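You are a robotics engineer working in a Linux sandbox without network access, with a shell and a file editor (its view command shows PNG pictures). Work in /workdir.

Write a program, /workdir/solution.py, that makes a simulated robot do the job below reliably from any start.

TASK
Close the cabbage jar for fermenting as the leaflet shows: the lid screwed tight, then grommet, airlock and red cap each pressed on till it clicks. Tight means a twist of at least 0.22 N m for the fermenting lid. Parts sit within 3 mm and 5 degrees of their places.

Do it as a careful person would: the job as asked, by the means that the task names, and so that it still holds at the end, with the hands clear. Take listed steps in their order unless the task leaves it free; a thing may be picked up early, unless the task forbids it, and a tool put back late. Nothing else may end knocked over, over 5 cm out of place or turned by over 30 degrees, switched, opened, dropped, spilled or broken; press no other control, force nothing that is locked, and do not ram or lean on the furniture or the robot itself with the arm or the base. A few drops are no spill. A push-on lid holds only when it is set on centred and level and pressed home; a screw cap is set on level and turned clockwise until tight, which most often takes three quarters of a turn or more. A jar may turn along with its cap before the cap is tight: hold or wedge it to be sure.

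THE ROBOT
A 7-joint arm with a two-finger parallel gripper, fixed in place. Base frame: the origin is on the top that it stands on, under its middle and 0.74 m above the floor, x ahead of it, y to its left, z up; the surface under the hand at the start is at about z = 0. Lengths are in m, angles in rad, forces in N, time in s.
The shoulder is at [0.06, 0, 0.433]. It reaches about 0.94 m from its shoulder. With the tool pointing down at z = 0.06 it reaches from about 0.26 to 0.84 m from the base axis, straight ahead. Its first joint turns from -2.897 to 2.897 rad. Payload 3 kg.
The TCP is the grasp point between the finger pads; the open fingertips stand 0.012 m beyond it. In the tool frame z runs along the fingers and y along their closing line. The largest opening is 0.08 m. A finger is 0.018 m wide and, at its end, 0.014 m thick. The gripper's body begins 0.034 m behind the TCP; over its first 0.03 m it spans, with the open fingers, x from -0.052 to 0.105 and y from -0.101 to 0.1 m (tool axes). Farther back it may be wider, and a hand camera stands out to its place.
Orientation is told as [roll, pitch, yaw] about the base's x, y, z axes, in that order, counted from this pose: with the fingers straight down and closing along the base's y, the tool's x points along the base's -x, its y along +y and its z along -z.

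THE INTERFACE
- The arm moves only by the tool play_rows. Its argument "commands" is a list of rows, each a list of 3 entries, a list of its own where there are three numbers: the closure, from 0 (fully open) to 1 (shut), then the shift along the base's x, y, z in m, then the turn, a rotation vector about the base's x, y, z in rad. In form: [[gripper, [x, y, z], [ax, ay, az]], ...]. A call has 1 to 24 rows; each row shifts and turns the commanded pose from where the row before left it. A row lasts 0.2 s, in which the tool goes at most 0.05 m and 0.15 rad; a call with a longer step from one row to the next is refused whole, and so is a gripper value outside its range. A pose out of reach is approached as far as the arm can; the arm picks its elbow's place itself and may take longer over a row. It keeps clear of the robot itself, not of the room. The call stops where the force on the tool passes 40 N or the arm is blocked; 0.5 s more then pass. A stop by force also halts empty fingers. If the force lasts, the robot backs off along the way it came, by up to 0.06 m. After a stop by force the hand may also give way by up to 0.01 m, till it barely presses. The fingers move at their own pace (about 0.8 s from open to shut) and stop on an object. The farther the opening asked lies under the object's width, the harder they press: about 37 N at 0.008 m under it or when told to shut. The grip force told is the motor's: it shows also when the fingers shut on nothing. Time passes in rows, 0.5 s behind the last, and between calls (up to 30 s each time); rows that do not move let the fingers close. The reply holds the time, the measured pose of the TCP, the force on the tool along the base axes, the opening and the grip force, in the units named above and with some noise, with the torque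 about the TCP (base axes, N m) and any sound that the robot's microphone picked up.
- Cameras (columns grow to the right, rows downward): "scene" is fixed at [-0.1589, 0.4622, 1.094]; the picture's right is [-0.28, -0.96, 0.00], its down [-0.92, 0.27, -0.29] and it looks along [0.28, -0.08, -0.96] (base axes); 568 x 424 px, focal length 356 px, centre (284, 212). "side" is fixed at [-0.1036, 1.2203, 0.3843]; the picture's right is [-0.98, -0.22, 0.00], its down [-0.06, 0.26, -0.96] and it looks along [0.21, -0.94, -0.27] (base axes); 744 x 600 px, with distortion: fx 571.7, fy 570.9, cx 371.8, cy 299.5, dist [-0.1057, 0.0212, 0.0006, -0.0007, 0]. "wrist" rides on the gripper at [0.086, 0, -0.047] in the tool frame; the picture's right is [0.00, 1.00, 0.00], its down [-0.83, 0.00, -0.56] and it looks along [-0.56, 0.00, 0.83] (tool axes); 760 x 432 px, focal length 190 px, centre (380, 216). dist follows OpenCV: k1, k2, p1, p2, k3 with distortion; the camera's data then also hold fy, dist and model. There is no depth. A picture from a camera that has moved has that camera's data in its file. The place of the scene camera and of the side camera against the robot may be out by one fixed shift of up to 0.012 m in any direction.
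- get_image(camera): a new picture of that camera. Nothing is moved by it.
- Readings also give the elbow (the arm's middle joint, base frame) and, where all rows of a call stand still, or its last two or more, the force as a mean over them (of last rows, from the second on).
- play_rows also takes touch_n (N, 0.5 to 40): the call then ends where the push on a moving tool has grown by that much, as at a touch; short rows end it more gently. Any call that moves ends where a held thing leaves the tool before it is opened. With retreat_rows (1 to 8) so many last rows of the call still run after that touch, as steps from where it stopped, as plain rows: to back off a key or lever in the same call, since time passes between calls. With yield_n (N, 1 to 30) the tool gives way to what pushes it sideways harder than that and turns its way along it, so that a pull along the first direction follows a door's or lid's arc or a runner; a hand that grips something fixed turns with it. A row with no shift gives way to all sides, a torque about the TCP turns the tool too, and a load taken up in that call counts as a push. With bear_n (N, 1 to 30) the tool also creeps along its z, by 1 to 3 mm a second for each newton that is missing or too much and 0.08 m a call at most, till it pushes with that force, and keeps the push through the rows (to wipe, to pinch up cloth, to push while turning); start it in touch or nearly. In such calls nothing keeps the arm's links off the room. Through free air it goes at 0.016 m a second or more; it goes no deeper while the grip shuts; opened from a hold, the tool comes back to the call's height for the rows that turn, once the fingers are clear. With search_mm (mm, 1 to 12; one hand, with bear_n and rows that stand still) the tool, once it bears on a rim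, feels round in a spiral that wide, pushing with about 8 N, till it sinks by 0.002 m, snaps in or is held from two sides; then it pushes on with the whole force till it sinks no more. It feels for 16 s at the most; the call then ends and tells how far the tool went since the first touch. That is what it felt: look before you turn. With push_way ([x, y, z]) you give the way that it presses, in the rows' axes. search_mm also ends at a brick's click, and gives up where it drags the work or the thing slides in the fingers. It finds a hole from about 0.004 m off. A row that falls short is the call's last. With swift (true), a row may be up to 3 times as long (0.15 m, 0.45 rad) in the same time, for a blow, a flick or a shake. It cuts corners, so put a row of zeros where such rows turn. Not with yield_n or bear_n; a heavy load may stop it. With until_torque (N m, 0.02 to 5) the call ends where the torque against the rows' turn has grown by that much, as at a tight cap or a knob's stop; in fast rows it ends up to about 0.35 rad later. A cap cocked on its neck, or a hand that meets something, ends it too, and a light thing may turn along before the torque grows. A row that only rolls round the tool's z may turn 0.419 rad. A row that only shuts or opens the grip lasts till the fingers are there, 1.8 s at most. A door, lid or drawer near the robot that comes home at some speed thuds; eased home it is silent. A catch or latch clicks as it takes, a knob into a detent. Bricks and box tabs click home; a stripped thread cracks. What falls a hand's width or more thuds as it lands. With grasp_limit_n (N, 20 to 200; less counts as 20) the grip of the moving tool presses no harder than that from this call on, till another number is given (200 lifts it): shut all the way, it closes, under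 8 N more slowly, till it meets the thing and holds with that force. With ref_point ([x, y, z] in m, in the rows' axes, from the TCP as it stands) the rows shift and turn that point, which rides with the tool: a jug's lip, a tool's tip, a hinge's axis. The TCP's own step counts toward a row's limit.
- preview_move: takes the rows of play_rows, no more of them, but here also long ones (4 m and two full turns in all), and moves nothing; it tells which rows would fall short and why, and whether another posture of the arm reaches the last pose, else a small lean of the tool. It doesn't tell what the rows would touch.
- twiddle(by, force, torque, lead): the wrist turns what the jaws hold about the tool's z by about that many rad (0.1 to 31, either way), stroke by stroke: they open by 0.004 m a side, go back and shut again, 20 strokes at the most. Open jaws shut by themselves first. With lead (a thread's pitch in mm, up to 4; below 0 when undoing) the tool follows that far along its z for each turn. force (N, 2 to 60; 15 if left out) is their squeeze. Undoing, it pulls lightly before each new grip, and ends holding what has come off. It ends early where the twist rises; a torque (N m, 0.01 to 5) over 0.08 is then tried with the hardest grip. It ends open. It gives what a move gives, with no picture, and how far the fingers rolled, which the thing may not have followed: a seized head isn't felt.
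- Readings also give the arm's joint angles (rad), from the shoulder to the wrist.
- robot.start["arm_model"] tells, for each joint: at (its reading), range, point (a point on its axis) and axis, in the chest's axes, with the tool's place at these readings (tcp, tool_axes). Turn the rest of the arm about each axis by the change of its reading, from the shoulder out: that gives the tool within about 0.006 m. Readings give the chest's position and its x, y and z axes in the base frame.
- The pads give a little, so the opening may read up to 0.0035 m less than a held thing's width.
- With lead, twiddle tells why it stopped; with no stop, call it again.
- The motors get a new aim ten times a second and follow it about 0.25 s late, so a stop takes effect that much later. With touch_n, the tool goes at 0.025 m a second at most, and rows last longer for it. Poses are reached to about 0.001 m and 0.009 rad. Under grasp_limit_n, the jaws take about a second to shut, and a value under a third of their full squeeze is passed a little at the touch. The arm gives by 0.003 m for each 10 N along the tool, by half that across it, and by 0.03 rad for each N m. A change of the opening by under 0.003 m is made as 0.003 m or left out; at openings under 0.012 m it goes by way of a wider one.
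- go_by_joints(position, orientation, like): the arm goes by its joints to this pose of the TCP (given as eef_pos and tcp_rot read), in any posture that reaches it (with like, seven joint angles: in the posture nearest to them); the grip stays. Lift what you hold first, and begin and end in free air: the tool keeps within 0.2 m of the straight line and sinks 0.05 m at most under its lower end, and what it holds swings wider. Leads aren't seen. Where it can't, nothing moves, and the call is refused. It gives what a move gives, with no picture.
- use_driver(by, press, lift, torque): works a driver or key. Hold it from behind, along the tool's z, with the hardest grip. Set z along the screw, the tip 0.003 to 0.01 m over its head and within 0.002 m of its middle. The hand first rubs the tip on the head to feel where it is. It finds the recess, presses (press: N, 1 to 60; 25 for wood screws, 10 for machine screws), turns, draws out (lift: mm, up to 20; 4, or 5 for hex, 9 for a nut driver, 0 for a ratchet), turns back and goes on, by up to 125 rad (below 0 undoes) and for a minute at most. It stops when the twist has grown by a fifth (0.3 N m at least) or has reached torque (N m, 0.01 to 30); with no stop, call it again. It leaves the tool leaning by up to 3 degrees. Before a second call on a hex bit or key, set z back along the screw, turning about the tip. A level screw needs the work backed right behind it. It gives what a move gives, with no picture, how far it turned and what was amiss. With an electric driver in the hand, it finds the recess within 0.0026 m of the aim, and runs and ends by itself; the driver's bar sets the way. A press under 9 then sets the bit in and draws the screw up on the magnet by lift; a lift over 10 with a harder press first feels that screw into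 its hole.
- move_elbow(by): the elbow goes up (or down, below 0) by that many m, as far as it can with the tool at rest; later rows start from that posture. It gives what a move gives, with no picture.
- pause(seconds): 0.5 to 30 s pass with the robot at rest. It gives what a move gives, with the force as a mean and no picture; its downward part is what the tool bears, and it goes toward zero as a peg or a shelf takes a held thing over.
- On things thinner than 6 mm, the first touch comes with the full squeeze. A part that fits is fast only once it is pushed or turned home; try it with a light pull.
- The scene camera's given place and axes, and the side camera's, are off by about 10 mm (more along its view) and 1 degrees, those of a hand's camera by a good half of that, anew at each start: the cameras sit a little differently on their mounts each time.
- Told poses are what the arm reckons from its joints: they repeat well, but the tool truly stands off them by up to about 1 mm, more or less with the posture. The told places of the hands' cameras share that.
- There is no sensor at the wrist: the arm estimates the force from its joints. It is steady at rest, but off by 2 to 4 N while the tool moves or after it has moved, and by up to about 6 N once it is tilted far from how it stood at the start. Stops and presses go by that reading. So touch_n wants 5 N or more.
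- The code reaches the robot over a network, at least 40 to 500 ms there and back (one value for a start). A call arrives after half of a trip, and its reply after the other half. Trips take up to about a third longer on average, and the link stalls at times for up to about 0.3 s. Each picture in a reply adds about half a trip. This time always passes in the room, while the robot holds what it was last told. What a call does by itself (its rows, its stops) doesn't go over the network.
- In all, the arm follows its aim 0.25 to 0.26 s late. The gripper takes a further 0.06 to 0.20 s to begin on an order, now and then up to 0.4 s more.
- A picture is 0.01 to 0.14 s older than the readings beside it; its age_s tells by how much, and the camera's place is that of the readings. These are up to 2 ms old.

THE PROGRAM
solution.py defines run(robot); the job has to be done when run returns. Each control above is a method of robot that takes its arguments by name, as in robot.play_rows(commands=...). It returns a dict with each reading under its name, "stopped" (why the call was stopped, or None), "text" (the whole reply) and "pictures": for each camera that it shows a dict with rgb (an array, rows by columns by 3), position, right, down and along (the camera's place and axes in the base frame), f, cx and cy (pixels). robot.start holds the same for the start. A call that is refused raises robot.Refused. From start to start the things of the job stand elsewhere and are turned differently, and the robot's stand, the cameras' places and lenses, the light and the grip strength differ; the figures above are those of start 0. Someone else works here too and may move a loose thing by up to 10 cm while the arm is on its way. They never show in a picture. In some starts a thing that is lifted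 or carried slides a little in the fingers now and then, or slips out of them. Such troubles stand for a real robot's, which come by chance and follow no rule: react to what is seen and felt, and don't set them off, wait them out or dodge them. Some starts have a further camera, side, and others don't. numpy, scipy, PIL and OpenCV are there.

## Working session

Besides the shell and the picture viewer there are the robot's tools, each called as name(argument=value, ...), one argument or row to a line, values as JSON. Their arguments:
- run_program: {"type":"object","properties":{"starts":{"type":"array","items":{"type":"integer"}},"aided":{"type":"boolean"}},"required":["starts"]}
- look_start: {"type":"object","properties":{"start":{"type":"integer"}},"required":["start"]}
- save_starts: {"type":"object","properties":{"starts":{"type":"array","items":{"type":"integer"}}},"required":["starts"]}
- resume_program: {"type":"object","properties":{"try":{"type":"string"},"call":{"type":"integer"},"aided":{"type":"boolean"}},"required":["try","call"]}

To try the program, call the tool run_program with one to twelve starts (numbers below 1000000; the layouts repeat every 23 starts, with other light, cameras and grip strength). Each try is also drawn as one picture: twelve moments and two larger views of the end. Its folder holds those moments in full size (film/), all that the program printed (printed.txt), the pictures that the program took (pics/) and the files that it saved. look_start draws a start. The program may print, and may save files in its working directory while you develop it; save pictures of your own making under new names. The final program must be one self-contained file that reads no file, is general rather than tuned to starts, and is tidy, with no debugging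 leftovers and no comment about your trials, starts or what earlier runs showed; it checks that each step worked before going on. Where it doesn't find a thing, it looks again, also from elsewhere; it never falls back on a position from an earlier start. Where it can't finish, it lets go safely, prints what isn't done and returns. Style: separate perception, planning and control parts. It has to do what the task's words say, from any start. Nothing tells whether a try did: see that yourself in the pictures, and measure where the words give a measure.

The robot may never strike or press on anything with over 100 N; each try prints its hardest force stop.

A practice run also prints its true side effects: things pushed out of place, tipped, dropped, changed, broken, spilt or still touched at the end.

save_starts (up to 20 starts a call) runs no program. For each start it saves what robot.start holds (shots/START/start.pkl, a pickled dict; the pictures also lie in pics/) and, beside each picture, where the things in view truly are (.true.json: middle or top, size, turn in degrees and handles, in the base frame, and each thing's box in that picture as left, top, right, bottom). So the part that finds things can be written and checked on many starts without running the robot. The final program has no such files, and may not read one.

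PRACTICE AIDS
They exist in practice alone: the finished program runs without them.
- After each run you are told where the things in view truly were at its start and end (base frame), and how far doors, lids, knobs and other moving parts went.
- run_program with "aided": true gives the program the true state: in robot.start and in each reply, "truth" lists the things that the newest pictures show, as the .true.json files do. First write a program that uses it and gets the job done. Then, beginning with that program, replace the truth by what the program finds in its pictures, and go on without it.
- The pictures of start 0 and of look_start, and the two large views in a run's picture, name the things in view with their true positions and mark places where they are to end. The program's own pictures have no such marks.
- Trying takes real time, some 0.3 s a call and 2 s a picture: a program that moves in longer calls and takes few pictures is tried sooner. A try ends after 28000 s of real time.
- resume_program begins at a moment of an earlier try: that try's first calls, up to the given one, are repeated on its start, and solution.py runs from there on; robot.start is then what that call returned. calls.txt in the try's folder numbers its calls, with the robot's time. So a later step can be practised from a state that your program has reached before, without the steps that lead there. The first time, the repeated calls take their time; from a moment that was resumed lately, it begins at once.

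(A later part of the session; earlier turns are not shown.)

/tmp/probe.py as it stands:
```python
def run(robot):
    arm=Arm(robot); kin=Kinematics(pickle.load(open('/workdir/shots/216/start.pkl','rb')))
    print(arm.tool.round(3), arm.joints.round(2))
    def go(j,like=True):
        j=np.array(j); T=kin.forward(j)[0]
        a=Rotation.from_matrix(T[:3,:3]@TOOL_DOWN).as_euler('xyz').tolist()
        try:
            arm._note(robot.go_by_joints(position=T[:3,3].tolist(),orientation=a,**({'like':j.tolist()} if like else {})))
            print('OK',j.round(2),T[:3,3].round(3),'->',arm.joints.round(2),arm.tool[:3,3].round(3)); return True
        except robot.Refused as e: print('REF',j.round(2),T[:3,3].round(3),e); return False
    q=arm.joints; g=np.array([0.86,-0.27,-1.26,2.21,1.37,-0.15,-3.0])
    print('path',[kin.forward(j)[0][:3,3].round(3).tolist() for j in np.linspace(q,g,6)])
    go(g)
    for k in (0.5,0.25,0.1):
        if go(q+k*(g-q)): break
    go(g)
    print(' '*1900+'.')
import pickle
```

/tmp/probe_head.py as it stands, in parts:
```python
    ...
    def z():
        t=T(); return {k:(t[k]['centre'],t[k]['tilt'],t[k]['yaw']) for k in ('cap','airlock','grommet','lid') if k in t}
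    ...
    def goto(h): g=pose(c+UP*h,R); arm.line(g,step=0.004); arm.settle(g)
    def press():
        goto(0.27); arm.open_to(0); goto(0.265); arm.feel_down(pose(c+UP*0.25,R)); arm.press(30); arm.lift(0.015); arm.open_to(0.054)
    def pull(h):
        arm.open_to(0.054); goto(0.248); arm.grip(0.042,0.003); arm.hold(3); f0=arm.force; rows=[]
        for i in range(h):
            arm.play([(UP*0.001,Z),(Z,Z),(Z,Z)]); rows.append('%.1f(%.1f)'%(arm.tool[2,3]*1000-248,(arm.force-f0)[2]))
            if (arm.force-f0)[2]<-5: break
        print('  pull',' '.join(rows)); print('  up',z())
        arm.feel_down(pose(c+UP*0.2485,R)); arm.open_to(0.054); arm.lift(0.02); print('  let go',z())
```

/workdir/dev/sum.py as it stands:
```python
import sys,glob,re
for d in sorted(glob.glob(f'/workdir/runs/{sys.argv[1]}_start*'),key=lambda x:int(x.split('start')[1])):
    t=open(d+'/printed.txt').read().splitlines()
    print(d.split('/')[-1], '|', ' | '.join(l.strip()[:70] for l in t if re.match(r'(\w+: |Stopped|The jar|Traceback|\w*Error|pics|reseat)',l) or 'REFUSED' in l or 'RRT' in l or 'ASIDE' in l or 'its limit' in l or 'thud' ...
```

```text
                                                                                                                                                                                                                                                                                                                                                                                                                                                                                                                                                                                                                                                                                                                                                                                                                                                                                                                                                                                                                                                                                                                                                                                                                                                                                           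                                                                                                                                                                                                                                                                                                                                                                                                                                                                                                                                                                                                                                                                                 .

start 227: the program ran to its end; ended at 1023 s after 675 calls; force stops 0; side effects: none; picture: runs/087_start227/film.png
truly, at the start (base frame, m): cabbage jar middle [0.384, 0.086, 0.075], turned -84.0 degrees; cabbage follower middle [0.231, 0.268, 0.023], turned -147.0 degrees; stoneware weight middle [0.238, 0.513, 0.014], turned -165.0 degrees; jar gasket middle [0.444, 0.363, 0.018], turned -51.0 degrees; airlock bell middle [0.249, -0.266, 0.018], turned -43.0 degrees; fermenting lid middle [0.402, -0.11, 0.019], turned -124.0 degrees; lid grommet middle [0.36, -0.256, 0.009], turned -103.0 degrees; airlock body middle [0.244, 0.103, 0.018], turned -162.0 degrees; airlock cap middle [0.395, -0.325, 0.006], turned 140.0 degrees; sauerkraut leaflet middle [0.621, -0.236, 0.133], turned -88.0 degrees; airlock block middle [0.26, -0.11, 0.012], turned -90.0 degrees
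truly, at the end (base frame, m): cabbage jar middle [0.382, 0.086, 0.075], turned -90.0 degrees; cabbage follower middle [0.383, 0.087, 0.115], turned 164.0 degrees; stoneware weight middle [0.382, 0.088, 0.111], turned 129.0 degrees; jar gasket middle [0.383, 0.086, 0.132], turned 93.0 degrees; airlock bell middle [0.381, 0.086, 0.208], turned 27.0 degrees; fermenting lid middle [0.382, 0.086, 0.153], turned 80.0 degrees; lid grommet middle [0.382, 0.086, 0.171], turned -57.0 degrees; airlock body middle [0.382, 0.086, 0.201], turned 56.0 degrees; airlock cap middle [0.382, 0.086, 0.239], turned -170.0 degrees; airlock block middle [0.26, -0.11, 0.012], turned -90.0 degrees
3 0.2] tilt 0/0 w 0.0413
  pic 103 stack airlock conf [0.77] moved [-0.3  0.1  0. ] err [0.  0.5 1. ] tilt 0/0
let_go t 977.0 [0.3823 0.0858 0.2509]
inspect cap t 979.8 [0.3819 0.0859 0.2786]
  pic 105 fit cap 1 conf 0.81 moved [ 0.2  0.5 -0.5] err [ 0.2  1.  -0.5] tilt 2/0 w 0.0800
press_home cap t 995.1 [0.382  0.0868 0.3049]
   HEARD snap t 1009.1 [0.383, 0.086, 0.2567] [0.1, 0.7, 1.6]
   stop t 1009.1 [0.383, 0.086, 0.2567] [0.1, 0.7, 1.6] stopped in row 8: the force on the tool changed by as much as was aske
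The jar is closed.
withdraw t 1010.8 [0.3826 0.0865 0.286 ]
pics 105 calls 570
                                                                                                                                                                                                                                                                                                                                                                                                                                                                                                                                                                                                                                                                                                                                                                                                                                                                                                                                                                                                                                                                                                                                                                                                                                                                                                                                                                                                                                                                                                                                                                                                                                                                                                                                                                                                                                                                                                                                                                            .

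start 228: the program ran to its end; ended at 954 s after 506 calls; force stops 0; side effects: none; picture: runs/087_start228/film.png
truly, at the start (base frame, m): cabbage jar middle [0.12, 0.424, 0.075], turned 45.0 degrees; cabbage follower middle [0.339, 0.545, 0.023], turned 152.0 degrees; stoneware weight middle [0.106, 0.779, 0.014], turned -63.0 degrees; jar gasket middle [0.338, 0.778, 0.018], turned -74.0 degrees; airlock bell middle [0.369, 0.012, 0.018], turned -138.0 degrees; fermenting lid middle [0.37, 0.26, 0.019], turned -90.0 degrees; lid grommet middle [0.268, 0.109, 0.009], turned -78.0 degrees; airlock body middle [0.278, 0.399, 0.018], turned 73.0 degrees; airlock cap middle [0.343, 0.128, 0.006], turned 89.0 degrees; sauerkraut leaflet middle [0.596, 0.109, 0.133], turned -84.0 degrees; airlock block middle [0.21, 0.24, 0.012], turned -90.0 degrees
truly, at the end (base frame, m): cabbage jar middle [0.12, 0.423, 0.075], turned 43.0 degrees; cabbage follower middle [0.12, 0.422, 0.115], turned 130.0 degrees; stoneware weight middle [0.121, 0.421, 0.111], turned 104.0 degrees; jar gasket middle [0.12, 0.423, 0.132], turned 56.0 degrees; airlock bell middle [0.12, 0.424, 0.208], turned -57.0 degrees; fermenting lid middle [0.12, 0.423, 0.153], turned 60.0 degrees; lid grommet middle [0.12, 0.423, 0.171], turned -33.0 degrees; airlock body middle [0.12, 0.423, 0.201], turned 70.0 degrees; airlock cap middle [0.119, 0.423, 0.239], turned 39.0 degrees; airlock block middle [0.21, 0.24, 0.012], turned -90.0 degrees
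.8] tilt 0/0 w 0.0410
  pic 67 stack airlock conf [0.71] moved [ 0.1 -0.2  0. ] err [-0.7 -0.3  1. ] tilt 0/0
let_go t 909.4 [0.1179 0.4223 0.2499]
inspect cap t 912.8 [0.1179 0.4218 0.2776]
  pic 69 fit cap 1 conf 0.75 moved [ 0.8 -1.  -1.6] err [ 1.1 -1.3 -1.6] tilt 2/0 w 0.0800
press_home cap t 930.6 [0.1191 0.4225 0.3051]
   HEARD snap t 941.0 [0.1196, 0.4222, 0.2568] [-1.1, 1.4, 2.1]
   stop t 941.0 [0.1196, 0.4222, 0.2568] [-1.1, 1.4, 2.1] stopped in row 8: the force on the tool changed by as much as was aske
The jar is closed.
withdraw t 943.1 [0.1197 0.4218 0.287 ]
pics 69 calls 435
                                                                                                                                                                                                                                                                                                                                                                                                                                                                                                                                                                                                                                                                                                                                                                                                                                                                                                                                                                                                                                                                                                                                                                                                                                                                                                                                                                                                                                                                                                                                                                                                                                                                                                                                                                                                                                                                          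                                                                                                  .

start 229: the program ran to its end; ended at 701 s after 435 calls; force stops 0; side effects: none; picture: runs/087_start229/film.png
truly, at the start (base frame, m): cabbage jar middle [0.318, 0.411, 0.075], turned 141.0 degrees; cabbage follower middle [0.17, 0.616, 0.023], turned 3.0 degrees; stoneware weight middle [0.125, 0.786, 0.014], turned 39.0 degrees; jar gasket middle [0.331, 0.691, 0.018], turned -93.0 degrees; airlock bell middle [0.184, 0.395, 0.018], turned 24.0 degrees; fermenting lid middle [0.289, 0.176, 0.019], turned -6.0 degrees; lid grommet middle [0.289, -0.029, 0.009], turned -55.0 degrees; airlock body middle [0.08, 0.394, 0.018], turned -138.0 degrees; airlock cap middle [0.313, 0.042, 0.006], turned 154.0 degrees; airlock block middle [0.16, 0.19, 0.012], turned -90.0 degrees
truly, at the end (base frame, m): cabbage jar middle [0.318, 0.411, 0.075], turned 139.0 degrees; cabbage follower middle [0.319, 0.411, 0.115], turned 86.0 degrees; stoneware weight middle [0.32, 0.411, 0.111], turned 8.0 degrees; jar gasket middle [0.319, 0.411, 0.132], turned -155.0 degrees; airlock bell middle [0.317, 0.409, 0.208], turned -136.0 degrees; fermenting lid middle [0.318, 0.411, 0.153], turned -168.0 degrees; lid grommet middle [0.318, 0.411, 0.171], turned 16.0 degrees; airlock body middle [0.318, 0.411, 0.201], turned 39.0 degrees; airlock cap middle [0.318, 0.412, 0.239], turned -156.0 degrees; airlock block middle [0.16, 0.19, 0.012], turned -90.0 degrees
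 -1.2] tilt 0/0 w 0.0411
  pic 57 stack airlock conf [0.72] moved [ 0.1 -0.4  0. ] err [0.1 1.3 1. ] tilt 0/0
let_go t 662.2 [0.3192 0.4137 0.2551]
inspect cap t 665.0 [0.3191 0.4137 0.2828]
  pic 59 fit cap 1 conf 0.85 moved [-0.2 -0.1 -0.8] err [-0.   1.2 -0.8] tilt 1/0 w 0.0799
press_home cap t 674.5 [0.3184 0.4126 0.3048]
   HEARD snap t 689.4 [0.3184, 0.4127, 0.2563] [-0.7, 0.6, 0.9]
   stop t 689.4 [0.3184, 0.4127, 0.2563] [-0.7, 0.6, 0.9] stopped in row 9: the force on the tool changed by as much as was aske
The jar is closed.
withdraw t 691.4 [0.318  0.4126 0.2858]
pics 59 calls 376
                                                                                                                                                                                                                                                                                                                                                                                                                                                                                                                                                                                                                                                                                                                                                                                                                                                                                                                                                                                                                                                                                                                                                                                                                                                                                                                                                                                                                                                                                                                                                                                                                                                                                                                                                                                                                                                                          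                                                                                                  .

start 230: the program ran to its end; ended at 855 s after 499 calls; force stops 0; side effects: none; picture: runs/087_start230/film.png
truly, at the start (base frame, m): cabbage jar middle [0.301, 0.401, 0.075], turned 179.0 degrees; cabbage follower middle [0.205, 0.611, 0.023], turned 84.0 degrees; stoneware weight middle [-0.009, 0.607, 0.014], turned -89.0 degrees; jar gasket middle [0.4, 0.6, 0.018], turned -111.0 degrees; airlock bell middle [0.295, -0.019, 0.018], turned 96.0 degrees; fermenting lid middle [0.376, 0.231, 0.019], turned -98.0 degrees; lid grommet middle [0.155, 0.397, 0.009], turned -143.0 degrees; airlock body middle [0.192, -0.027, 0.018], turned 5.0 degrees; airlock cap middle [0.155, 0.293, 0.006], turned -43.0 degrees
truly, at the end (base frame, m): cabbage jar middle [0.301, 0.401, 0.075], turned 177.0 degrees; cabbage follower middle [0.301, 0.401, 0.115], turned -18.0 degrees; stoneware weight middle [0.301, 0.401, 0.111], turned -122.0 degrees; jar gasket middle [0.301, 0.402, 0.132], turned -13.0 degrees; airlock bell middle [0.301, 0.402, 0.208], turned 157.0 degrees; fermenting lid middle [0.301, 0.401, 0.153], turned 110.0 degrees; lid grommet middle [0.301, 0.401, 0.171], turned -140.0 degrees; airlock body middle [0.301, 0.401, 0.201], turned 41.0 degrees; airlock cap middle [0.301, 0.401, 0.239], turned 114.0 degrees; airlock block middle [0.21, 0.14, 0.012], turned -90.0 degrees
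  1.8] tilt 0/1 w 0.0410
  pic 66 stack airlock conf [0.86] moved [0.2 0.1 0. ] err [ 0.6 -0.1  1. ] tilt 0/0
let_go t 814.5 [0.3014 0.4022 0.2535]
inspect cap t 817.7 [0.3015 0.4025 0.2811]
  pic 68 fit cap 1 conf 0.85 moved [-0.2 -0.7 -0.6] err [ 0.3 -0.7 -0.6] tilt 0/0 w 0.0800
press_home cap t 828.1 [0.3014 0.4011 0.3053]
   HEARD snap t 843.1 [0.3016, 0.4012, 0.257] [-1.5, 2.0, -0.3]
   stop t 843.1 [0.3016, 0.4012, 0.257] [-1.5, 2.0, -0.3] stopped in row 6: the force on the tool changed by as much as was aske
The jar is closed.
withdraw t 845.2 [0.3016 0.4011 0.2871]
pics 68 calls 431
                                                                                                                                                                                                                                                                                                                                                                                                                                                                                                                                                                                                                                                                                                                                                                                                                                                                                                                                                                                                                                                                                                                                                                                                                                                                                                                                                                                                                                                                                                                                                                                                                                                                                                                                                                                                                                                                          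                                                                                                  .

start 231: the program ran to its end; ended at 860 s after 513 calls; force stops 0; side effects: none; picture: runs/087_start231/film.png
truly, at the start (base frame, m): cabbage jar middle [0.384, 0.254, 0.075], turned 30.0 degrees; cabbage follower middle [0.68, 0.282, 0.023], turned -153.0 degrees; stoneware weight middle [0.711, 0.521, 0.014], turned -83.0 degrees; jar gasket middle [0.768, 0.095, 0.018], turned -128.0 degrees; airlock bell middle [0.329, -0.219, 0.018], turned -61.0 degrees; fermenting lid middle [0.497, -0.05, 0.019], turned -173.0 degrees; lid grommet middle [0.3, -0.158, 0.009], turned 38.0 degrees; airlock body middle [0.575, 0.158, 0.018], turned -15.0 degrees; airlock cap middle [0.427, -0.173, 0.006], turned -139.0 degrees; airlock block middle [0.318, 0.021, 0.012], turned -135.0 degrees; sauerkraut leaflet middle [0.516, -0.338, 0.133], turned -137.0 degrees
truly, at the end (base frame, m): cabbage jar middle [0.383, 0.253, 0.075], turned 23.0 degrees; cabbage follower middle [0.383, 0.254, 0.115], turned -120.0 degrees; stoneware weight middle [0.384, 0.255, 0.111], turned 13.0 degrees; jar gasket middle [0.383, 0.254, 0.132], turned 15.0 degrees; airlock bell middle [0.383, 0.254, 0.208], turned -91.0 degrees; fermenting lid middle [0.383, 0.253, 0.153], turned -100.0 degrees; lid grommet middle [0.383, 0.253, 0.171], turned 107.0 degrees; airlock body middle [0.383, 0.253, 0.201], turned 41.0 degrees; airlock cap middle [0.383, 0.253, 0.239], turned -89.0 degrees; airlock block middle [0.318, 0.021, 0.012], turned -135.0 degrees
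.5] tilt 0/0 w 0.0414
  pic 66 stack airlock conf [0.68] moved [ 0.1 -0.2  0. ] err [ 0.5 -0.7  1. ] tilt 0/0
let_go t 822.3 [0.3825 0.2525 0.2502]
inspect cap t 825.2 [0.3825 0.2524 0.2771]
  pic 68 fit cap 1 conf 0.84 moved [-0.1  0.7 -2. ] err [ 0.4  0.  -2. ] tilt 1/0 w 0.0800
press_home cap t 838.4 [0.3837 0.2523 0.305 ]
   HEARD snap t 849.3 [0.3842, 0.2529, 0.2568] [0.6, 3.3, -0.2]
   stop t 849.3 [0.3842, 0.2529, 0.2568] [0.6, 3.3, -0.2] stopped in row 7: the force on the tool changed by as much as was aske
The jar is closed.
withdraw t 851.1 [0.3838 0.2524 0.2865]
pics 68 calls 445
                                                                                                                                                                                                                                                                                                                                                                                                                                                                                                                                                                                                                                                                                                                                                                                                                                                                                                                                                                                                                                                                                                                                                                                                                                                                                                                                                                                                                                                                                                                                                                                                                                                                                                                                                                                                                                                                          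                                                                                                  .

start 232: the program ran to its end; ended at 854 s after 510 calls; force stops 0; side effects: none; picture: runs/087_start232/film.png
truly, at the start (base frame, m): cabbage jar middle [0.416, -0.09, 0.075], turned 156.0 degrees; cabbage follower middle [0.578, 0.126, 0.023], turned 92.0 degrees; stoneware weight middle [0.196, 0.075, 0.014], turned -142.0 degrees; jar gasket middle [0.34, 0.185, 0.018], turned -61.0 degrees; airlock bell middle [0.699, -0.471, 0.018], turned 60.0 degrees; fermenting lid middle [0.714, -0.143, 0.019], turned -30.0 degrees; lid grommet middle [0.67, -0.371, 0.009], turned 143.0 degrees; airlock body middle [0.829, -0.305, 0.018], turned -45.0 degrees; airlock cap middle [0.621, -0.052, 0.006], turned -153.0 degrees; airlock block middle [0.615, -0.247, 0.012], turned -45.0 degrees
truly, at the end (base frame, m): cabbage jar middle [0.415, -0.089, 0.075], turned 154.0 degrees; cabbage follower middle [0.415, -0.09, 0.115], turned -170.0 degrees; stoneware weight middle [0.417, -0.09, 0.111], turned -5.0 degrees; jar gasket middle [0.415, -0.09, 0.132], turned -110.0 degrees; airlock bell middle [0.413, -0.089, 0.208], turned -89.0 degrees; fermenting lid middle [0.415, -0.089, 0.153], turned 28.0 degrees; lid grommet middle [0.415, -0.089, 0.171], turned 44.0 degrees; airlock body middle [0.415, -0.089, 0.201], turned 2.0 degrees; airlock cap middle [0.416, -0.089, 0.239], turned 18.0 degrees
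0 w 0.0410
  pic 76 stack airlock conf [0.72] moved [-0.   0.1  0. ] err [ 1. -0.  1.] tilt 0/0
let_go t 818.3 [ 0.4151 -0.0904  0.2501]
inspect cap t 821.3 [ 0.4144 -0.0903  0.2774]
  pic 78 fit cap 1 conf 0.86 moved [ 0.4  0.2 -1. ] err [ 0.4  0.2 -1. ] tilt 0/0 w 0.0799
press_home cap t 831.2 [ 0.416  -0.0891  0.3048]
   HEARD snap t 842.9 [0.4164, -0.0894, 0.2567] [-0.2, 1.0, 0.3]
   stop t 842.9 [0.4164, -0.0894, 0.2567] [-0.2, 1.0, 0.3] stopped in row 8: the force on the tool changed by as much as was aske
The jar is closed.
withdraw t 844.8 [ 0.4159 -0.0892  0.2865]
pics 78 calls 432
                                                                                                                                                                                                                                                                                                                                                                                                                                                                                                                                                                                                                                                                                                                                                                                                                                                                                                                                                                                                                                                                                                                                                                                                                                                                                                                                                                                                                                                                                                                                                                                                                                                                                                                                                                                                                                                                          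                                                                                                  .

start 233: the program ran to its end; ended at 1026 s after 635 calls; force stops 0; side effects: none; picture: runs/087_start233/film.png
truly, at the start (base frame, m): cabbage jar middle [0.681, 0.118, 0.075], turned -72.0 degrees; cabbage follower middle [0.537, 0.405, 0.023], turned 116.0 degrees; stoneware weight middle [0.715, 0.531, 0.014], turned 38.0 degrees; jar gasket middle [0.774, 0.381, 0.018], turned -140.0 degrees; airlock bell middle [0.459, 0.191, 0.018], turned -114.0 degrees; fermenting lid middle [0.49, 0.021, 0.019], turned -134.0 degrees; lid grommet middle [0.446, 0.319, 0.009], turned -89.0 degrees; airlock body middle [0.195, 0.122, 0.018], turned -79.0 degrees; airlock cap middle [0.358, -0.115, 0.006], turned 122.0 degrees
truly, at the end (base frame, m): cabbage jar middle [0.68, 0.118, 0.075], turned -74.0 degrees; cabbage follower middle [0.68, 0.118, 0.115], turned 137.0 degrees; stoneware weight middle [0.68, 0.119, 0.111], turned 11.0 degrees; jar gasket middle [0.681, 0.117, 0.132], turned 7.0 degrees; airlock bell middle [0.681, 0.118, 0.208], turned 96.0 degrees; fermenting lid middle [0.68, 0.118, 0.153], turned -17.0 degrees; lid grommet middle [0.68, 0.118, 0.171], turned -77.0 degrees; airlock body middle [0.68, 0.118, 0.201], turned 133.0 degrees; airlock cap middle [0.68, 0.118, 0.237], turned 118.0 degrees; airlock block middle [0.318, 0.092, 0.012], turned -135.0 degrees
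 [0.6799 0.1185 0.2782]
  pic 88 fit cap 1 conf 0.86 moved [ 0.2 -0.4 -1.2] err [-0.7  0.6 -1.2] tilt 2/0 w 0.0794
press_home cap t 986.9 [0.6787 0.1191 0.3048]
   stop t 1001.7 [0.6796, 0.1196, 0.2561] [2.4, -1.0, -1.0] stopped in row 10: the force on the tool changed by as much as was ask
   HEARD snap t 1013.1 [0.6795, 0.119, 0.2546] [1.6, 0.0, 9.7]
   press 0.0(+2,-1,-1) 0.1(+2,-1,0) 0.1(+2,-2,2) 0.1(+1,-2,3) 0.2(+2,-0,4) 0.3(+1,-1,7) 0.4(+1,-1,8) 0.4(+1,-1,8) 1.5(+2,-0,10) 1.4(+3,-1,4) 0.4(+1,-2,-0) catches 3
The jar is closed.
withdraw t 1017.5 [0.6795 0.1194 0.2859]
pics 88 calls 547
                                                                                                                                                                                                                                                                                                                                                                                                                                                                                                                                                                                                                                                                                                                                                                                                                                                                                                                                                                                                                                                                                                                                                                                                                                                                                                                                                                                                                                                                                                                                                                                                                                                                                                                                                                                                                                                                          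                                                                                                  .

start 234: the program ran to its end; ended at 1189 s after 604 calls; force stops 0; side effects: none; picture: runs/087_start234/film.png
truly, at the start (base frame, m): cabbage jar middle [0.424, 0.144, 0.075], turned 98.0 degrees; cabbage follower middle [0.197, 0.18, 0.023], turned -114.0 degrees; stoneware weight middle [0.251, 0.387, 0.014], turned -7.0 degrees; jar gasket middle [0.473, 0.382, 0.018], turned -70.0 degrees; airlock bell middle [0.223, -0.32, 0.018], turned 30.0 degrees; fermenting lid middle [0.407, -0.058, 0.019], turned 52.0 degrees; lid grommet middle [0.368, -0.192, 0.009], turned -51.0 degrees; airlock body middle [0.21, 0.044, 0.018], turned -62.0 degrees; airlock cap middle [0.286, -0.247, 0.006], turned 24.0 degrees; sauerkraut leaflet middle [0.644, -0.053, 0.133], turned -89.0 degrees; airlock block middle [0.26, -0.11, 0.012], turned -90.0 degrees; gasket rest middle [0.473, 0.382, 0.008], turned -70.0 degrees
truly, at the end (base frame, m): cabbage jar middle [0.423, 0.145, 0.075], turned 96.0 degrees; cabbage follower middle [0.423, 0.144, 0.115], turned -120.0 degrees; stoneware weight middle [0.424, 0.144, 0.111], turned -159.0 degrees; jar gasket middle [0.423, 0.144, 0.132], turned 9.0 degrees; airlock bell middle [0.426, 0.144, 0.208], turned -106.0 degrees; fermenting lid middle [0.423, 0.145, 0.153], turned -110.0 degrees; lid grommet middle [0.423, 0.145, 0.171], turned -7.0 degrees; airlock body middle [0.423, 0.145, 0.201], turned 47.0 degrees; airlock cap middle [0.423, 0.145, 0.239], turned 64.0 degrees; sauerkraut leaflet middle [0.644, -0.053, 0.133], turned -89.0 degrees
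ilt 0/0 w 0.0405
  pic 85 stack airlock conf [0.64] moved [ 0.1 -0.2  0. ] err [0.7 0.  1. ] tilt 0/0
let_go t 1144.9 [0.424  0.1453 0.2501]
inspect cap t 1148.7 [0.4243 0.1451 0.2776]
  pic 87 fit cap 1 conf 0.84 moved [ 0.1 -0.4 -1. ] err [ 0.8 -0.4 -1. ] tilt 3/0 w 0.0800
press_home cap t 1162.9 [0.4236 0.1447 0.3048]
   HEARD snap t 1174.8 [0.4236, 0.1449, 0.2568] [0.1, -3.3, -0.4]
   stop t 1174.8 [0.4236, 0.1449, 0.2568] [0.1, -3.3, -0.4] stopped in row 6: the force on the tool changed by as much as was aske
The jar is closed.
withdraw t 1177.2 [0.4236 0.1452 0.2865]
pics 87 calls 517
                                                                                                                                                                                                                                                                                                                                                                                                                                                                                                                                                                                                                                                                                                                                                                                                                                                                                                                                                                                                                                                                                                                                                                                                                                                                                                                                                                                                                                                                                                                                                                                                                                                                                                                                                                                                                                                                          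                                                                                                  .

start 235: the program ran to its end; ended at 929 s after 549 calls; force stops 0; side effects: none; picture: runs/087_start235/film.png
truly, at the start (base frame, m): cabbage jar middle [0.62, 0.17, 0.075], turned -168.0 degrees; cabbage follower middle [0.471, 0.341, 0.023], turned -49.0 degrees; stoneware weight middle [0.665, 0.456, 0.014], turned -7.0 degrees; jar gasket middle [0.795, 0.324, 0.018], turned -152.0 degrees; airlock bell middle [0.391, 0.084, 0.018], turned 77.0 degrees; fermenting lid middle [0.502, 0.015, 0.019], turned -132.0 degrees; lid grommet middle [0.342, -0.048, 0.009], turned 130.0 degrees; airlock body middle [0.218, 0.046, 0.018], turned -24.0 degrees; airlock cap middle [0.424, -0.163, 0.006], turned -123.0 degrees; airlock block middle [0.277, 0.163, 0.012], turned -120.0 degrees
truly, at the end (base frame, m): cabbage jar middle [0.619, 0.17, 0.075], turned -171.0 degrees; cabbage follower middle [0.62, 0.17, 0.115], turned 8.0 degrees; stoneware weight middle [0.621, 0.17, 0.111], turned -79.0 degrees; jar gasket middle [0.619, 0.17, 0.132], turned -3.0 degrees; airlock bell middle [0.619, 0.171, 0.208], turned 47.0 degrees; fermenting lid middle [0.619, 0.17, 0.153], turned 0.0 degrees; lid grommet middle [0.619, 0.17, 0.171], turned 164.0 degrees; airlock body middle [0.619, 0.17, 0.201], turned -49.0 degrees; airlock cap middle [0.62, 0.169, 0.239], turned -82.0 degrees; airlock block middle [0.277, 0.163, 0.012], turned -120.0 degrees
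7  0.5] tilt 0/0 w 0.0406
  pic 75 stack airlock conf [0.72] moved [-0.  -0.2  0. ] err [ 1.3 -0.9  1. ] tilt 0/0
let_go t 888.1 [0.6201 0.1705 0.2504]
inspect cap t 891.1 [0.62   0.1705 0.2785]
  pic 77 fit cap 1 conf 0.87 moved [-0.6 -0.8  0.1] err [ 0.7 -0.7  0.1] tilt 4/0 w 0.0796
press_home cap t 901.3 [0.62   0.1694 0.3048]
   HEARD snap t 917.9 [0.621, 0.1691, 0.2571] [1.2, 0.6, 1.1]
   stop t 917.9 [0.621, 0.1691, 0.2571] [1.2, 0.6, 1.1] stopped in row 9: the force on the tool changed by as much as was aske
The jar is closed.
withdraw t 920.0 [0.6206 0.1687 0.2867]
pics 77 calls 472
                                                                                                                                                                                                                                                                                                                                                                                                                                                                                                                                                                                                                                                                                                                                                                                                                                                                                                                                                                                                                                                                                                                                                                                                                                                                                                                                                                                                                                                                                                                                                                                                                                                                                                                                                                                                                                                                          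                                                                                                  .
```

```bash
cd /workdir; python3 dev/sum.py 087 | cut -c1-220 | head -120; cat /tmp/probe_head.py; tail -12 runs/087_start225/calls.txt | cut -c1-200
```

```text
087_start224 | RRT [[0.28, -0.13, 0.08], [0.34, -0.24, 0.22]] | RRT [[0.33, -0.49, 0.47], [0.19, -0.46, 0.2], [0.26, -0.26, 0.1]] | RRT [[0.24, -0.19, 0.09], [0.26, -0.26, 0.22]] | The jar is closed. | pics 86 calls 529
087_start225 | HEARD pop t 598.1 [0.3614, -0.0915, 0.2303] [-4.1, 3.9, 12.7] | reseat t 649.2 [ 0.3524 -0.0907  0.2849] | HEARD thud t 792.7 [0.2517, -0.2524, 0.2791] [-0.7, 0.6, 1.1] | cap: it has slipped out of the fin
087_start226 | ASIDE [0.   0.03 0.  ] | The jar is closed. | pics 68 calls 420
087_start227 | HEARD thud t 576.7 [0.288, 0.3832, 0.2861] [-1.5, 0.4, 0.3] | airlock: it has slipped out of the fingers | airlock: it has slipped out of the fingers | The jar is closed. | pics 105 calls 570
087_start228 | lid: it has slipped out of the fingers | REFUSED [ 0.3   0.46  0.3   2.81  0.84 -0.17  1.66] [-0.03 -0.52  0.56 | REFUSED [ 0.3   0.46  0.3   2.81  0.84 -0.17  1.66] [-0.03 -0.52  0.56 | The jar is closed.
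087_start229 | The jar is closed. | pics 59 calls 376
087_start230 | ASIDE [ 0.028 -0.011  0.   ] | The jar is closed. | pics 68 calls 431
087_start231 | The jar is closed. | pics 68 calls 445
087_start232 | ASIDE [0.03 0.   0.  ] | The jar is closed. | pics 78 calls 432
087_start233 | follower: it has slipped out of the fingers | weight: it is not in the hand | The jar is closed. | pics 88 calls 547
087_start234 | ASIDE [ 0.028 -0.011  0.   ] | bell: it is not in the hand | The jar is closed. | pics 87 calls 517
087_start235 | lid: it is not where it was | The jar is closed. | pics 77 calls 472
_no=Arm._note
def _note(self,r):
    if r.get('heard'): print('   HEARD',r['heard'],r['clock'],r['eef_pos'],r['contact_force'])
    return _no(self,r)
Arm._note=_note
_pr=Arm.press
def _press(self,most):
    pl=Arm.play; rows=[]; z=self.tool[2,3]
    def play(s,steps,**o):
        r=pl(s,steps,**o); F=s.force; rows.append('%.1f(%.0f)'%((z-s.tool[2,3])*1000,F[2])); return r
    Arm.play=play
    try: _pr(self,most)
    finally: Arm.play=pl; print('   press from %.4f'%z,' '.join(rows))
Arm.press=_press
def run(robot):
    arm=Arm(robot); Z=np.zeros(3)
    def T():
        o=robot.get_image(camera='wrist'); return {NAMES.get(t['name']):t for t in o['truth']}
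    def z():
        t=T(); return {k:(t[k]['centre'],t[k]['tilt'],t[k]['yaw']) for k in ('cap','airlock','grommet','lid') if k in t}
    R=arm.tool[:3,:3]; c=np.array([0.3838,0.2535,0])
    def goto(h): g=pose(c+UP*h,R); arm.line(g,step=0.004); arm.settle(g)
    def press():
        goto(0.27); arm.open_to(0); goto(0.265); arm.feel_down(pose(c+UP*0.25,R)); arm.press(30); arm.lift(0.015); arm.open_to(0.054)
    def pull(h):
        arm.open_to(0.054); goto(0.248); arm.grip(0.042,0.003); arm.hold(3); f0=arm.force; rows=[]
        for i in range(h):
            arm.play([(UP*0.001,Z),(Z,Z),(Z,Z)]); rows.append('%.1f(%.1f)'%(arm.tool[2,3]*1000-248,(arm.force-f0)[2]))
            if (arm.force-f0)[2]<-5: break
        print('  pull',' '.join(rows)); print('  up',z())
        arm.feel_down(pose(c+UP*0.2485,R)); arm.open_to(0.054); arm.lift(0.02); print('  let go',z())
483 919.0 s go_by_joints
484 921.0 s go_by_joints
485 923.0 s go_by_joints
486 924.7 s play_rows
487 925.9 s play_rows
488 928.5 s play_rows
489 930.7 s play_rows
490 932.0 s play_rows
491 934.9 s play_rows
492 936.5 s play_rows
493 938.5 s go_by_joints
494 940.4 s go_by_joints
```

```bash
cd /workdir; cat src/d_arm.py; cat src/a_world.py
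```

```text
# =============================================================================
# Control
# =============================================================================

class Setback(Exception):
    """A step did not go as planned; the job looks again and retries it."""


class Arm:
    """Moves the robot and keeps its newest readings."""

    FULL_OPENING = 0.08
    STILL = np.zeros(3), np.zeros(3)

    def __init__(self, robot):
        self.robot = robot
        self.reply = robot.start
        self.closure = 1 - self.opening / self.FULL_OPENING
        self.catches = 0  # push fits heard to snap in, less those heard to pop out

    @property
    def tool(self):
        return pose(self.reply["eef_pos"], Rotation.from_euler("xyz", self.reply["tcp_rot"]).as_matrix() @ TOOL_DOWN)

    @property
    def joints(self):
        return np.array(self.reply["joint angles"])

    @property
    def opening(self):
        return self.reply["gripper_width"]

    @property
    def force(self):
        return np.array(self.reply.get("mean force", self.reply["contact_force"]))

    def _listen(self, reply):
        heard = str(reply.get("heard", ""))
        self.catches += heard.count("snap") + heard.count("click") - heard.count("pop")
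        return reply

    def _order(self, control, **arguments):
        """Calls one of the robot's moving controls and tells why it was stopped, if it was."""
        try:
            return self._note(control(**arguments))
        except self.robot.Refused as refusal:
            raise Setback(f"the robot refused a move ({refusal})") from refusal

    def _note(self, reply):
        """Keeps a move's readings and tells why it was stopped, if it was."""
        self.reply = self._listen(reply)
        if "left the tool" in (reply["stopped"] or ""):
            raise Setback("it has slipped out of the fingers")
        return reply["stopped"]

    def picture(self):
        """A picture of the hand camera, taken at rest."""
        self.hold(2)
        return self._listen(self.robot.get_image(camera="wrist"))["pictures"]["wrist"]

    # --- moving ---

    def play(self, steps, **options):
        """Plays (shift, turn) steps and tells why they were stopped, if they were."""
        rows = [[float(np.clip(self.closure, 0, 1)), list(map(float, shift)), list(map(float, turn))]
                for shift, turn in steps]
        for first in range(0, len(rows), 24):
            if self._order(self.robot.play_rows, commands=rows[first:first + 24], **options):
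                break
        return self.reply["stopped"]

    def hold(self, rows=1, **options):
        return self.play([self.STILL] * rows, **options)

    def line(self, goal, step=0.01, **options):
        shift, turn = pose_gap(self.tool, goal)
        count = int(max(1, np.ceil(np.linalg.norm(shift) / step), np.ceil(np.linalg.norm(turn) / 0.08)))
        return self.play([(shift / count, turn / count)] * count, **options)

    def is_at(self, goal, within, turned):
        shift, turn = pose_gap(self.tool, goal)
        return np.linalg.norm(shift) < within and np.linalg.norm(turn) < turned

    def settle(self, goal, within=0.0004):
        """Small corrections until the tool stands at the goal."""
        for _ in range(4):
            if self.is_at(goal, within, 0.008):
                return
            if self.line(goal, step=0.006):
                raise Setback("the hand met something")
        if not self.is_at(goal, 0.003, 0.05):
            raise Setback("the hand does not get there")

    def lift(self, height):
        return self.line(shifted(self.tool, UP * height), step=0.005)

    def feel_down(self, goal):
        """Down to a pose, or until the hand feels something; it goes gently over the last stretch."""
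        if self.tool[2, 3] - goal[2, 3] > 0.014 and self.line(shifted(goal, UP * 0.010), step=0.003, touch_n=7):
            return True
        return bool(self.line(goal, step=0.001, touch_n=6))

    def swing(self, joints, tool):
        """Goes joint by joint to a posture with the tool at the given pose; tells whether the arm agreed."""
        angles = Rotation.from_matrix(tool[:3, :3] @ TOOL_DOWN).as_euler("xyz")
        try:
            reply = self.robot.go_by_joints(position=tool[:3, 3].tolist(), orientation=angles.tolist(),
                                            like=np.asarray(joints).tolist())
        except self.robot.Refused:
            return False
        if self._note(reply):
            raise Setback("the arm was stopped on its way")
        return True

    # --- gripping, pressing and twisting ---

    def open_to(self, width):
        closure = 1 - np.clip(width, 0, self.FULL_OPENING) / self.FULL_OPENING
        if abs(closure - self.closure) > 0.01:
            self.closure = closure
            self.hold()

    def grips(self, width):
        """Whether the pads press on something of about this width."""
        return self.reply["finger_force"] > 1.5 and self.opening > 0.4 * width

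    def grip(self, width, squeeze):
        """Shuts to a little under a width, and farther until the pads press."""
        first = min(width, self.opening) - squeeze
        for asked in first - 0.0035 * np.arange(6):
            with suppress(Setback):  # rubber that gives way is reported as lost
                self.open_to(asked)
                self.hold(2)
            if self.reply["finger_force"] > 3:
                break

    def press(self, most):
        """Presses down in small steps until something clicks or the push is at its most, and eases off.

        The arm tends outward under a push, so each step leads inward a little and yields to any side load.
        """
        way = 0.0008 * (-UP - 0.15 * unit(self.tool[:3, 3] * (1, 1, 0)))
        self.hold(3)
        idle, catches, gone = self.force, self.catches, np.zeros(3)
        for _ in range(24):
            load = self.force - idle
            if self.catches != catches or load[2] > most:
                break
            step = way + 0.0001 * load * (1, 1, 0)
            if self.play([(step, np.zeros(3))] + [self.STILL] * 2):
                return
            gone += step
        for _ in range(2):
            self.play([(-gone / 6, np.zeros(3))] * 3)

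    def twist(self, angle, torque=0.36):
        """Turns a screw cap clockwise, or back, stroke by stroke; tells whether the twist rose to the torque."""
        stopped = self._order(self.robot.twiddle, by=angle, force=15, torque=torque, lead=float(np.copysign(4, angle)))
        self.closure = 1 - self.opening / self.FULL_OPENING
        if self.reply["finger_force"] > 1.5:
            self.open_to(self.opening + SPARE)
        return "rose to the torque" in (stopped or "")


# Round things as stacked tubes (inner radius, outer radius, bottom, top) along their own z.
TUBES = {
    "jar": [(0.060, 0.0625, 0, 0.150), (0.060, 0.072, 0.126, 0.131), (0, 0.060, 0, 0.092)],
    "follower": [(0, 0.0575, 0, 0.006), (0, 0.008, 0.006, 0.045)],
    "weight": [(0.0088, 0.045, 0.002, 0.013), (0.0088, 0.0193, 0.013, 0.028)],
    "gasket": [(0.065, 0.072, 0.001, 0.0045)],
    "lid": [(0.0083, 0.0697, 0, 0.021), (0.0083, 0.0192, 0.021, 0.0372)],
    "grommet": [(0.005, 0.0078, 0.002, 0.011), (0.005, 0.0125, 0.011, 0.0178)],
    "airlock": [(0, 0.0047, 0, 0.018), (0, 0.0178, 0.018, 0.078)],
    "bell": [(0, 0.0103, 0.0005, 0.035)],
    "cap": [(0, 0.021, 0.001, 0.012)],
}
# Other things as boxes (lower corner, upper corner) in their own axes; the wall's are the leaflet's.
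BOXES = {
    "block": [((-0.060, -0.025, 0), (0.060, 0.025, 0.024))],
    "rest": [((-0.085, -0.050, 0), (0.085, 0.050, 0.004)),
             ((-0.045, -0.070, 0), (-0.035, 0.070, 0.016)),
             ((0.035, -0.070, 0), (0.045, 0.070, 0.016))],
    "leaflet": [((-0.21, -0.0965, 0), (0.21, 0.0965, 0.265))],
    "wall": [((-3, 0.18, -1), (3, 1, 0.6))],
}
# The leaflet's face leans back from the front of its box to a ridge at this y.
LEAFLET_RIDGE = 0.056
# The robot's own stand: plate and foot, then pedestal, column and camera pole as (x, y, tube).
STAND_BOXES = [((-0.195, -0.120, 0.07), (0.146, 0.220, 0.10)), ((-0.095, -0.095, 0.10), (0.10, 0.095, 0.19))]
STAND_TUBES = [(0, 0, (0, 0.12, 0, 0.07)), (0.06, 0, (0, 0.075, 0.1, 0.38)), (-0.16, 0.19, (0, 0.045, 0.1, 1.3))]
SHOULDER_RADIUS = 0.12
# The plate with the margin that the robot keeps from its edges.
PLATE_GUARD = (-0.206, -0.131, 0.07), (0.157, 0.231, 0.10)
# A finger as boxes: half width, inner and outer face from the pad, and extent along the tool's z.
FINGER_BOXES = [(0.0095, -0.001, 0.0145, -0.010, 0.0125), (0.011, 0.002, 0.027, -0.034, -0.008)]

ORDER = ["follower", "weight", "gasket", "lid", "grommet", "airlock", "bell", "cap"]
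# Height of each part's lower end over the table once it is in its place.
SEAT = {"follower": 0.092, "weight": 0.0975, "gasket": 0.130, "lid": 0.134,
        "grommet": 0.162, "airlock": 0.163, "bell": 0.190, "cap": 0.231}
INSIDE = ("follower", "weight")
HOLLOW = ("bell", "cap")
REST_HEIGHT = 0.016
BLOCK_HOLE_FLOOR = 0.006
FARTHEST, EASY_REACH = 1.05, 0.47


def length_of(name):
    return max(tube[3] for tube in TUBES[name])


def radius_of(name):
    return max(tube[1] for tube in TUBES[name])


@dataclass(eq=False)
class Thing:
    """A thing and where it is; its shape counts as wider by the doubt about that."""
    name: str
    pose: np.ndarray
    doubt: float = 0.0
    squash: np.ndarray = field(default_factory=lambda: np.eye(3))  # how a grip deforms it, in its own axes

    @property
    def foot(self):
        return self.pose[:3, 3]

    @property
    def axis(self):
        return self.pose[:3, 2]

    @property
    def middle(self):
        return self.foot + (self.axis * length_of(self.name) / 2 if self.name in TUBES else 0)


def stands_upright(thing):
    return tilt_of(thing.pose) < 0.9


def distance_aside(a, b):
    return float(np.linalg.norm((a.middle - b.middle)[:2]))


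def box_corners(box):
    return np.array(np.meshgrid(*np.transpose(box))).reshape(3, -1).T


def leaflet_face():
    (left, front, _), (right, _, top) = BOXES["leaflet"][0]
    return np.array([[left, front, 0], [right, front, 0], [right, LEAFLET_RIDGE, top], [left, LEAFLET_RIDGE, top]])


def tube_distance(points, tube):
    inner, outer, bottom, top = tube
    radius = np.hypot(points[..., 0], points[..., 1])
    across = np.maximum(radius - outer, inner - radius) if inner else radius - outer
    along = np.maximum(points[..., 2] - top, bottom - points[..., 2])
    return np.hypot(np.maximum(across, 0), np.maximum(along, 0)) + np.minimum(np.maximum(across, along), 0)


def box_distance(points, box):
    beyond = np.maximum(box[0] - points, points - box[1])
    return np.linalg.norm(np.maximum(beyond, 0), axis=-1) + np.minimum(beyond.max(-1), 0)


def thing_distance(points, thing):
    local = transform(inverse(thing.pose), points)
    if thing.name in TUBES:
        distance = np.min([tube_distance(local, tube) for tube in TUBES[thing.name]], axis=0)
    else:
        distance = np.min([box_distance(local, box) for box in BOXES[thing.name]], axis=0)
    if thing.name == "leaflet":
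        foot, _, _, ridge = leaflet_face()
        distance = np.maximum(distance, (local - foot) @ unit(np.cross([1, 0, 0], ridge - foot)))
    return distance - thing.doubt


def stand_distance(points):
    distances = [box_distance(points, box) for box in STAND_BOXES]
    distances += [tube_distance(points - [x, y, 0], tube) for x, y, tube in STAND_TUBES]
    return np.min(distances, axis=0)
```

```bash
cd /workdir; sed 's/c=np.array(\[0.3838,0.2535,0\])/c=np.array([0.3538,-0.0900,0])/' /tmp/probe_head.py > /tmp/probe.py; cat >> /tmp/probe.py <<'EOF'
    print('start',z())
    goto(0.28)
    pull(8)
    press(); print('pressed',z())
    pull(8)
EOF
cat src/*.py dev/truth.py /tmp/probe.py > solution.py; cat dev/truth.py | head -30; grep -n "_note\|_listen" /tmp/probe.py
```

```text
NAMES={'cabbage jar':'jar','cabbage follower':'follower','stoneware weight':'weight','jar gasket':'gasket','airlock bell':'bell','fermenting lid':'lid','lid grommet':'grommet','airlock body':'airlock','airlock cap':'cap','sauerkraut leaflet':'leaflet','airlock block':'block','gasket rest':'rest'}
def true_things(L):
    out={}
    for t in L:
        if t['name'] not in NAMES: continue
        n=NAMES[t['name']]; y=np.radians(t['yaw']); c=np.array(t['centre'])
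        R=rotation(UP*y)
        if t['tilt']>60 and n=='airlock': R=R@rotation([0,np.pi/2,0])
        out[n]=Thing(n,pose(c-R[:,2]*t['size'][2]/2,R)); out[n].tilt=t['tilt']
    if 'gasket' in out and 'rest' not in out and out['gasket'].foot[2]<0.02: out['rest']=Thing('rest',shifted(out['gasket'].pose,[0,0,-0.016]))
    if 'leaflet' in out: out['wall']=Thing('wall',out['leaflet'].pose)
    return out
1:_no=Arm._note
2:def _note(self,r):
5:Arm._note=_note
```

resume_program(
  try="087_start225",
  call=489,
  aided=true,
)

```text
start 225: the program ran to its end; ended at 1042 s after 81 calls; force stops 0; side effects: none; picture: runs/088_start225/film.png
truly, at the start (base frame, m): cabbage jar middle [0.353, -0.09, 0.075], turned 144.0 degrees; cabbage follower middle [0.565, 0.129, 0.023], turned -103.0 degrees; stoneware weight middle [0.473, 0.311, 0.014], turned -81.0 degrees; jar gasket middle [0.691, -0.084, 0.018], turned -166.0 degrees; airlock bell middle [0.028, -0.218, 0.018], turned -110.0 degrees; fermenting lid middle [0.281, -0.303, 0.019], turned 110.0 degrees; lid grommet middle [0.459, -0.227, 0.009], turned 1.0 degrees; airlock body middle [0.326, 0.128, 0.018], turned 148.0 degrees; airlock cap middle [0.067, -0.322, 0.006], turned -3.0 degrees; sauerkraut leaflet middle [0.399, -0.51, 0.133], turned -130.0 degrees
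truly, at the end (base frame, m): cabbage jar middle [0.352, -0.089, 0.075], turned 142.0 degrees; cabbage follower middle [0.351, -0.088, 0.115], turned -135.0 degrees; stoneware weight middle [0.351, -0.088, 0.111], turned -149.0 degrees; jar gasket middle [0.352, -0.089, 0.132], turned 81.0 degrees; airlock bell middle [0.354, -0.089, 0.209], turned -33.0 degrees; fermenting lid middle [0.352, -0.089, 0.153], turned -39.0 degrees; lid grommet middle [0.352, -0.089, 0.172], turned -7.0 degrees; airlock body middle [0.352, -0.089, 0.202], turned -34.0 degrees; airlock cap middle [0.352, -0.089, 0.24], turned 34.0 degrees; airlock block middle [0.177, -0.191, 0.012], turned -135.0 degrees; gasket rest middle [0.691, -0.084, 0.008], turned -166.0 degrees
start {'cap': ([0.352, -0.089, 0.239], 0, 36.0), 'airlock': ([0.352, -0.089, 0.201], 0, -32.0), 'grommet': ([0.352, -0.089, 0.171], 0, -5.0), 'lid': ([0.352, -0.089, 0.153], 0, -39.0)}
   HEARD pop 943.5 [0.3537, -0.0892, 0.2483] [-2.4, 1.4, -0.4]
  pull 0.3(-0.8) 2.1(-0.6) 2.9(-0.3) 3.6(-1.0) 4.4(0.0) 5.4(0.0) 7.1(-0.9) 7.9(-0.8)
  up {'cap': ([0.353, -0.089, 0.247], 1, 36.0), 'airlock': ([0.353, -0.089, 0.21], 1, -32.0), 'grommet': ([0.353, -0.089, 0.18], 1, -5.0), 'lid': ([0.352, -0.089, 0.153], 0, -39.0)}
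  let go {'cap': ([0.353, -0.089, 0.24], 0, 37.0), 'airlock': ([0.353, -0.089, 0.202], 0, -32.0), 'grommet': ([0.353, -0.089, 0.172], 0, -5.0), 'lid': ([0.352, -0.089, 0.153], 0, -39.0)}
   press from 0.2582 0.1(1) 0.3(3) 0.4(7) 0.4(7) 0.4(9) 0.5(11) 0.5(11) 0.6(15) 0.7(16) 0.8(17) 0.8(17) 0.9(20) 1.8(21) 1.8(24) 1.9(24) 1.9(26) 2.0(27) 2.0(31) 2.0(31) 2.0(34) 1.7(14) 0.6(-2)
pressed {'cap': ([0.352, -0.09, 0.238], 0, 37.0), 'airlock': ([0.352, -0.09, 0.201], 0, -32.0), 'grommet': ([0.352, -0.09, 0.171], 0, -5.0), 'lid': ([0.352, -0.089, 0.153], 0, -39.0)}
  pull 1.3(1.4) 1.3(0.8) 2.9(-0.5) 3.6(-0.5) 4.7(0.2) 5.4(-0.6) 6.9(0.4) 7.5(0.4)
  up {'cap': ([0.354, -0.089, 0.246], 2, 37.0), 'airlock': ([0.353, -0.089, 0.209], 2, -32.0), 'grommet': ([0.352, -0.089, 0.179], 2, -5.0), 'lid': ([0.352, -0.089, 0.153], 0, -39.0)}
  let go {'cap': ([0.352, -0.089, 0.24], 0, 34.0), 'airlock': ([0.352, -0.089, 0.202], 0, -34.0), 'grommet': ([0.352, -0.089, 0.172], 0, -7.0), 'lid': ([0.352, -0.089, 0.153], 0, -39.0)}
```

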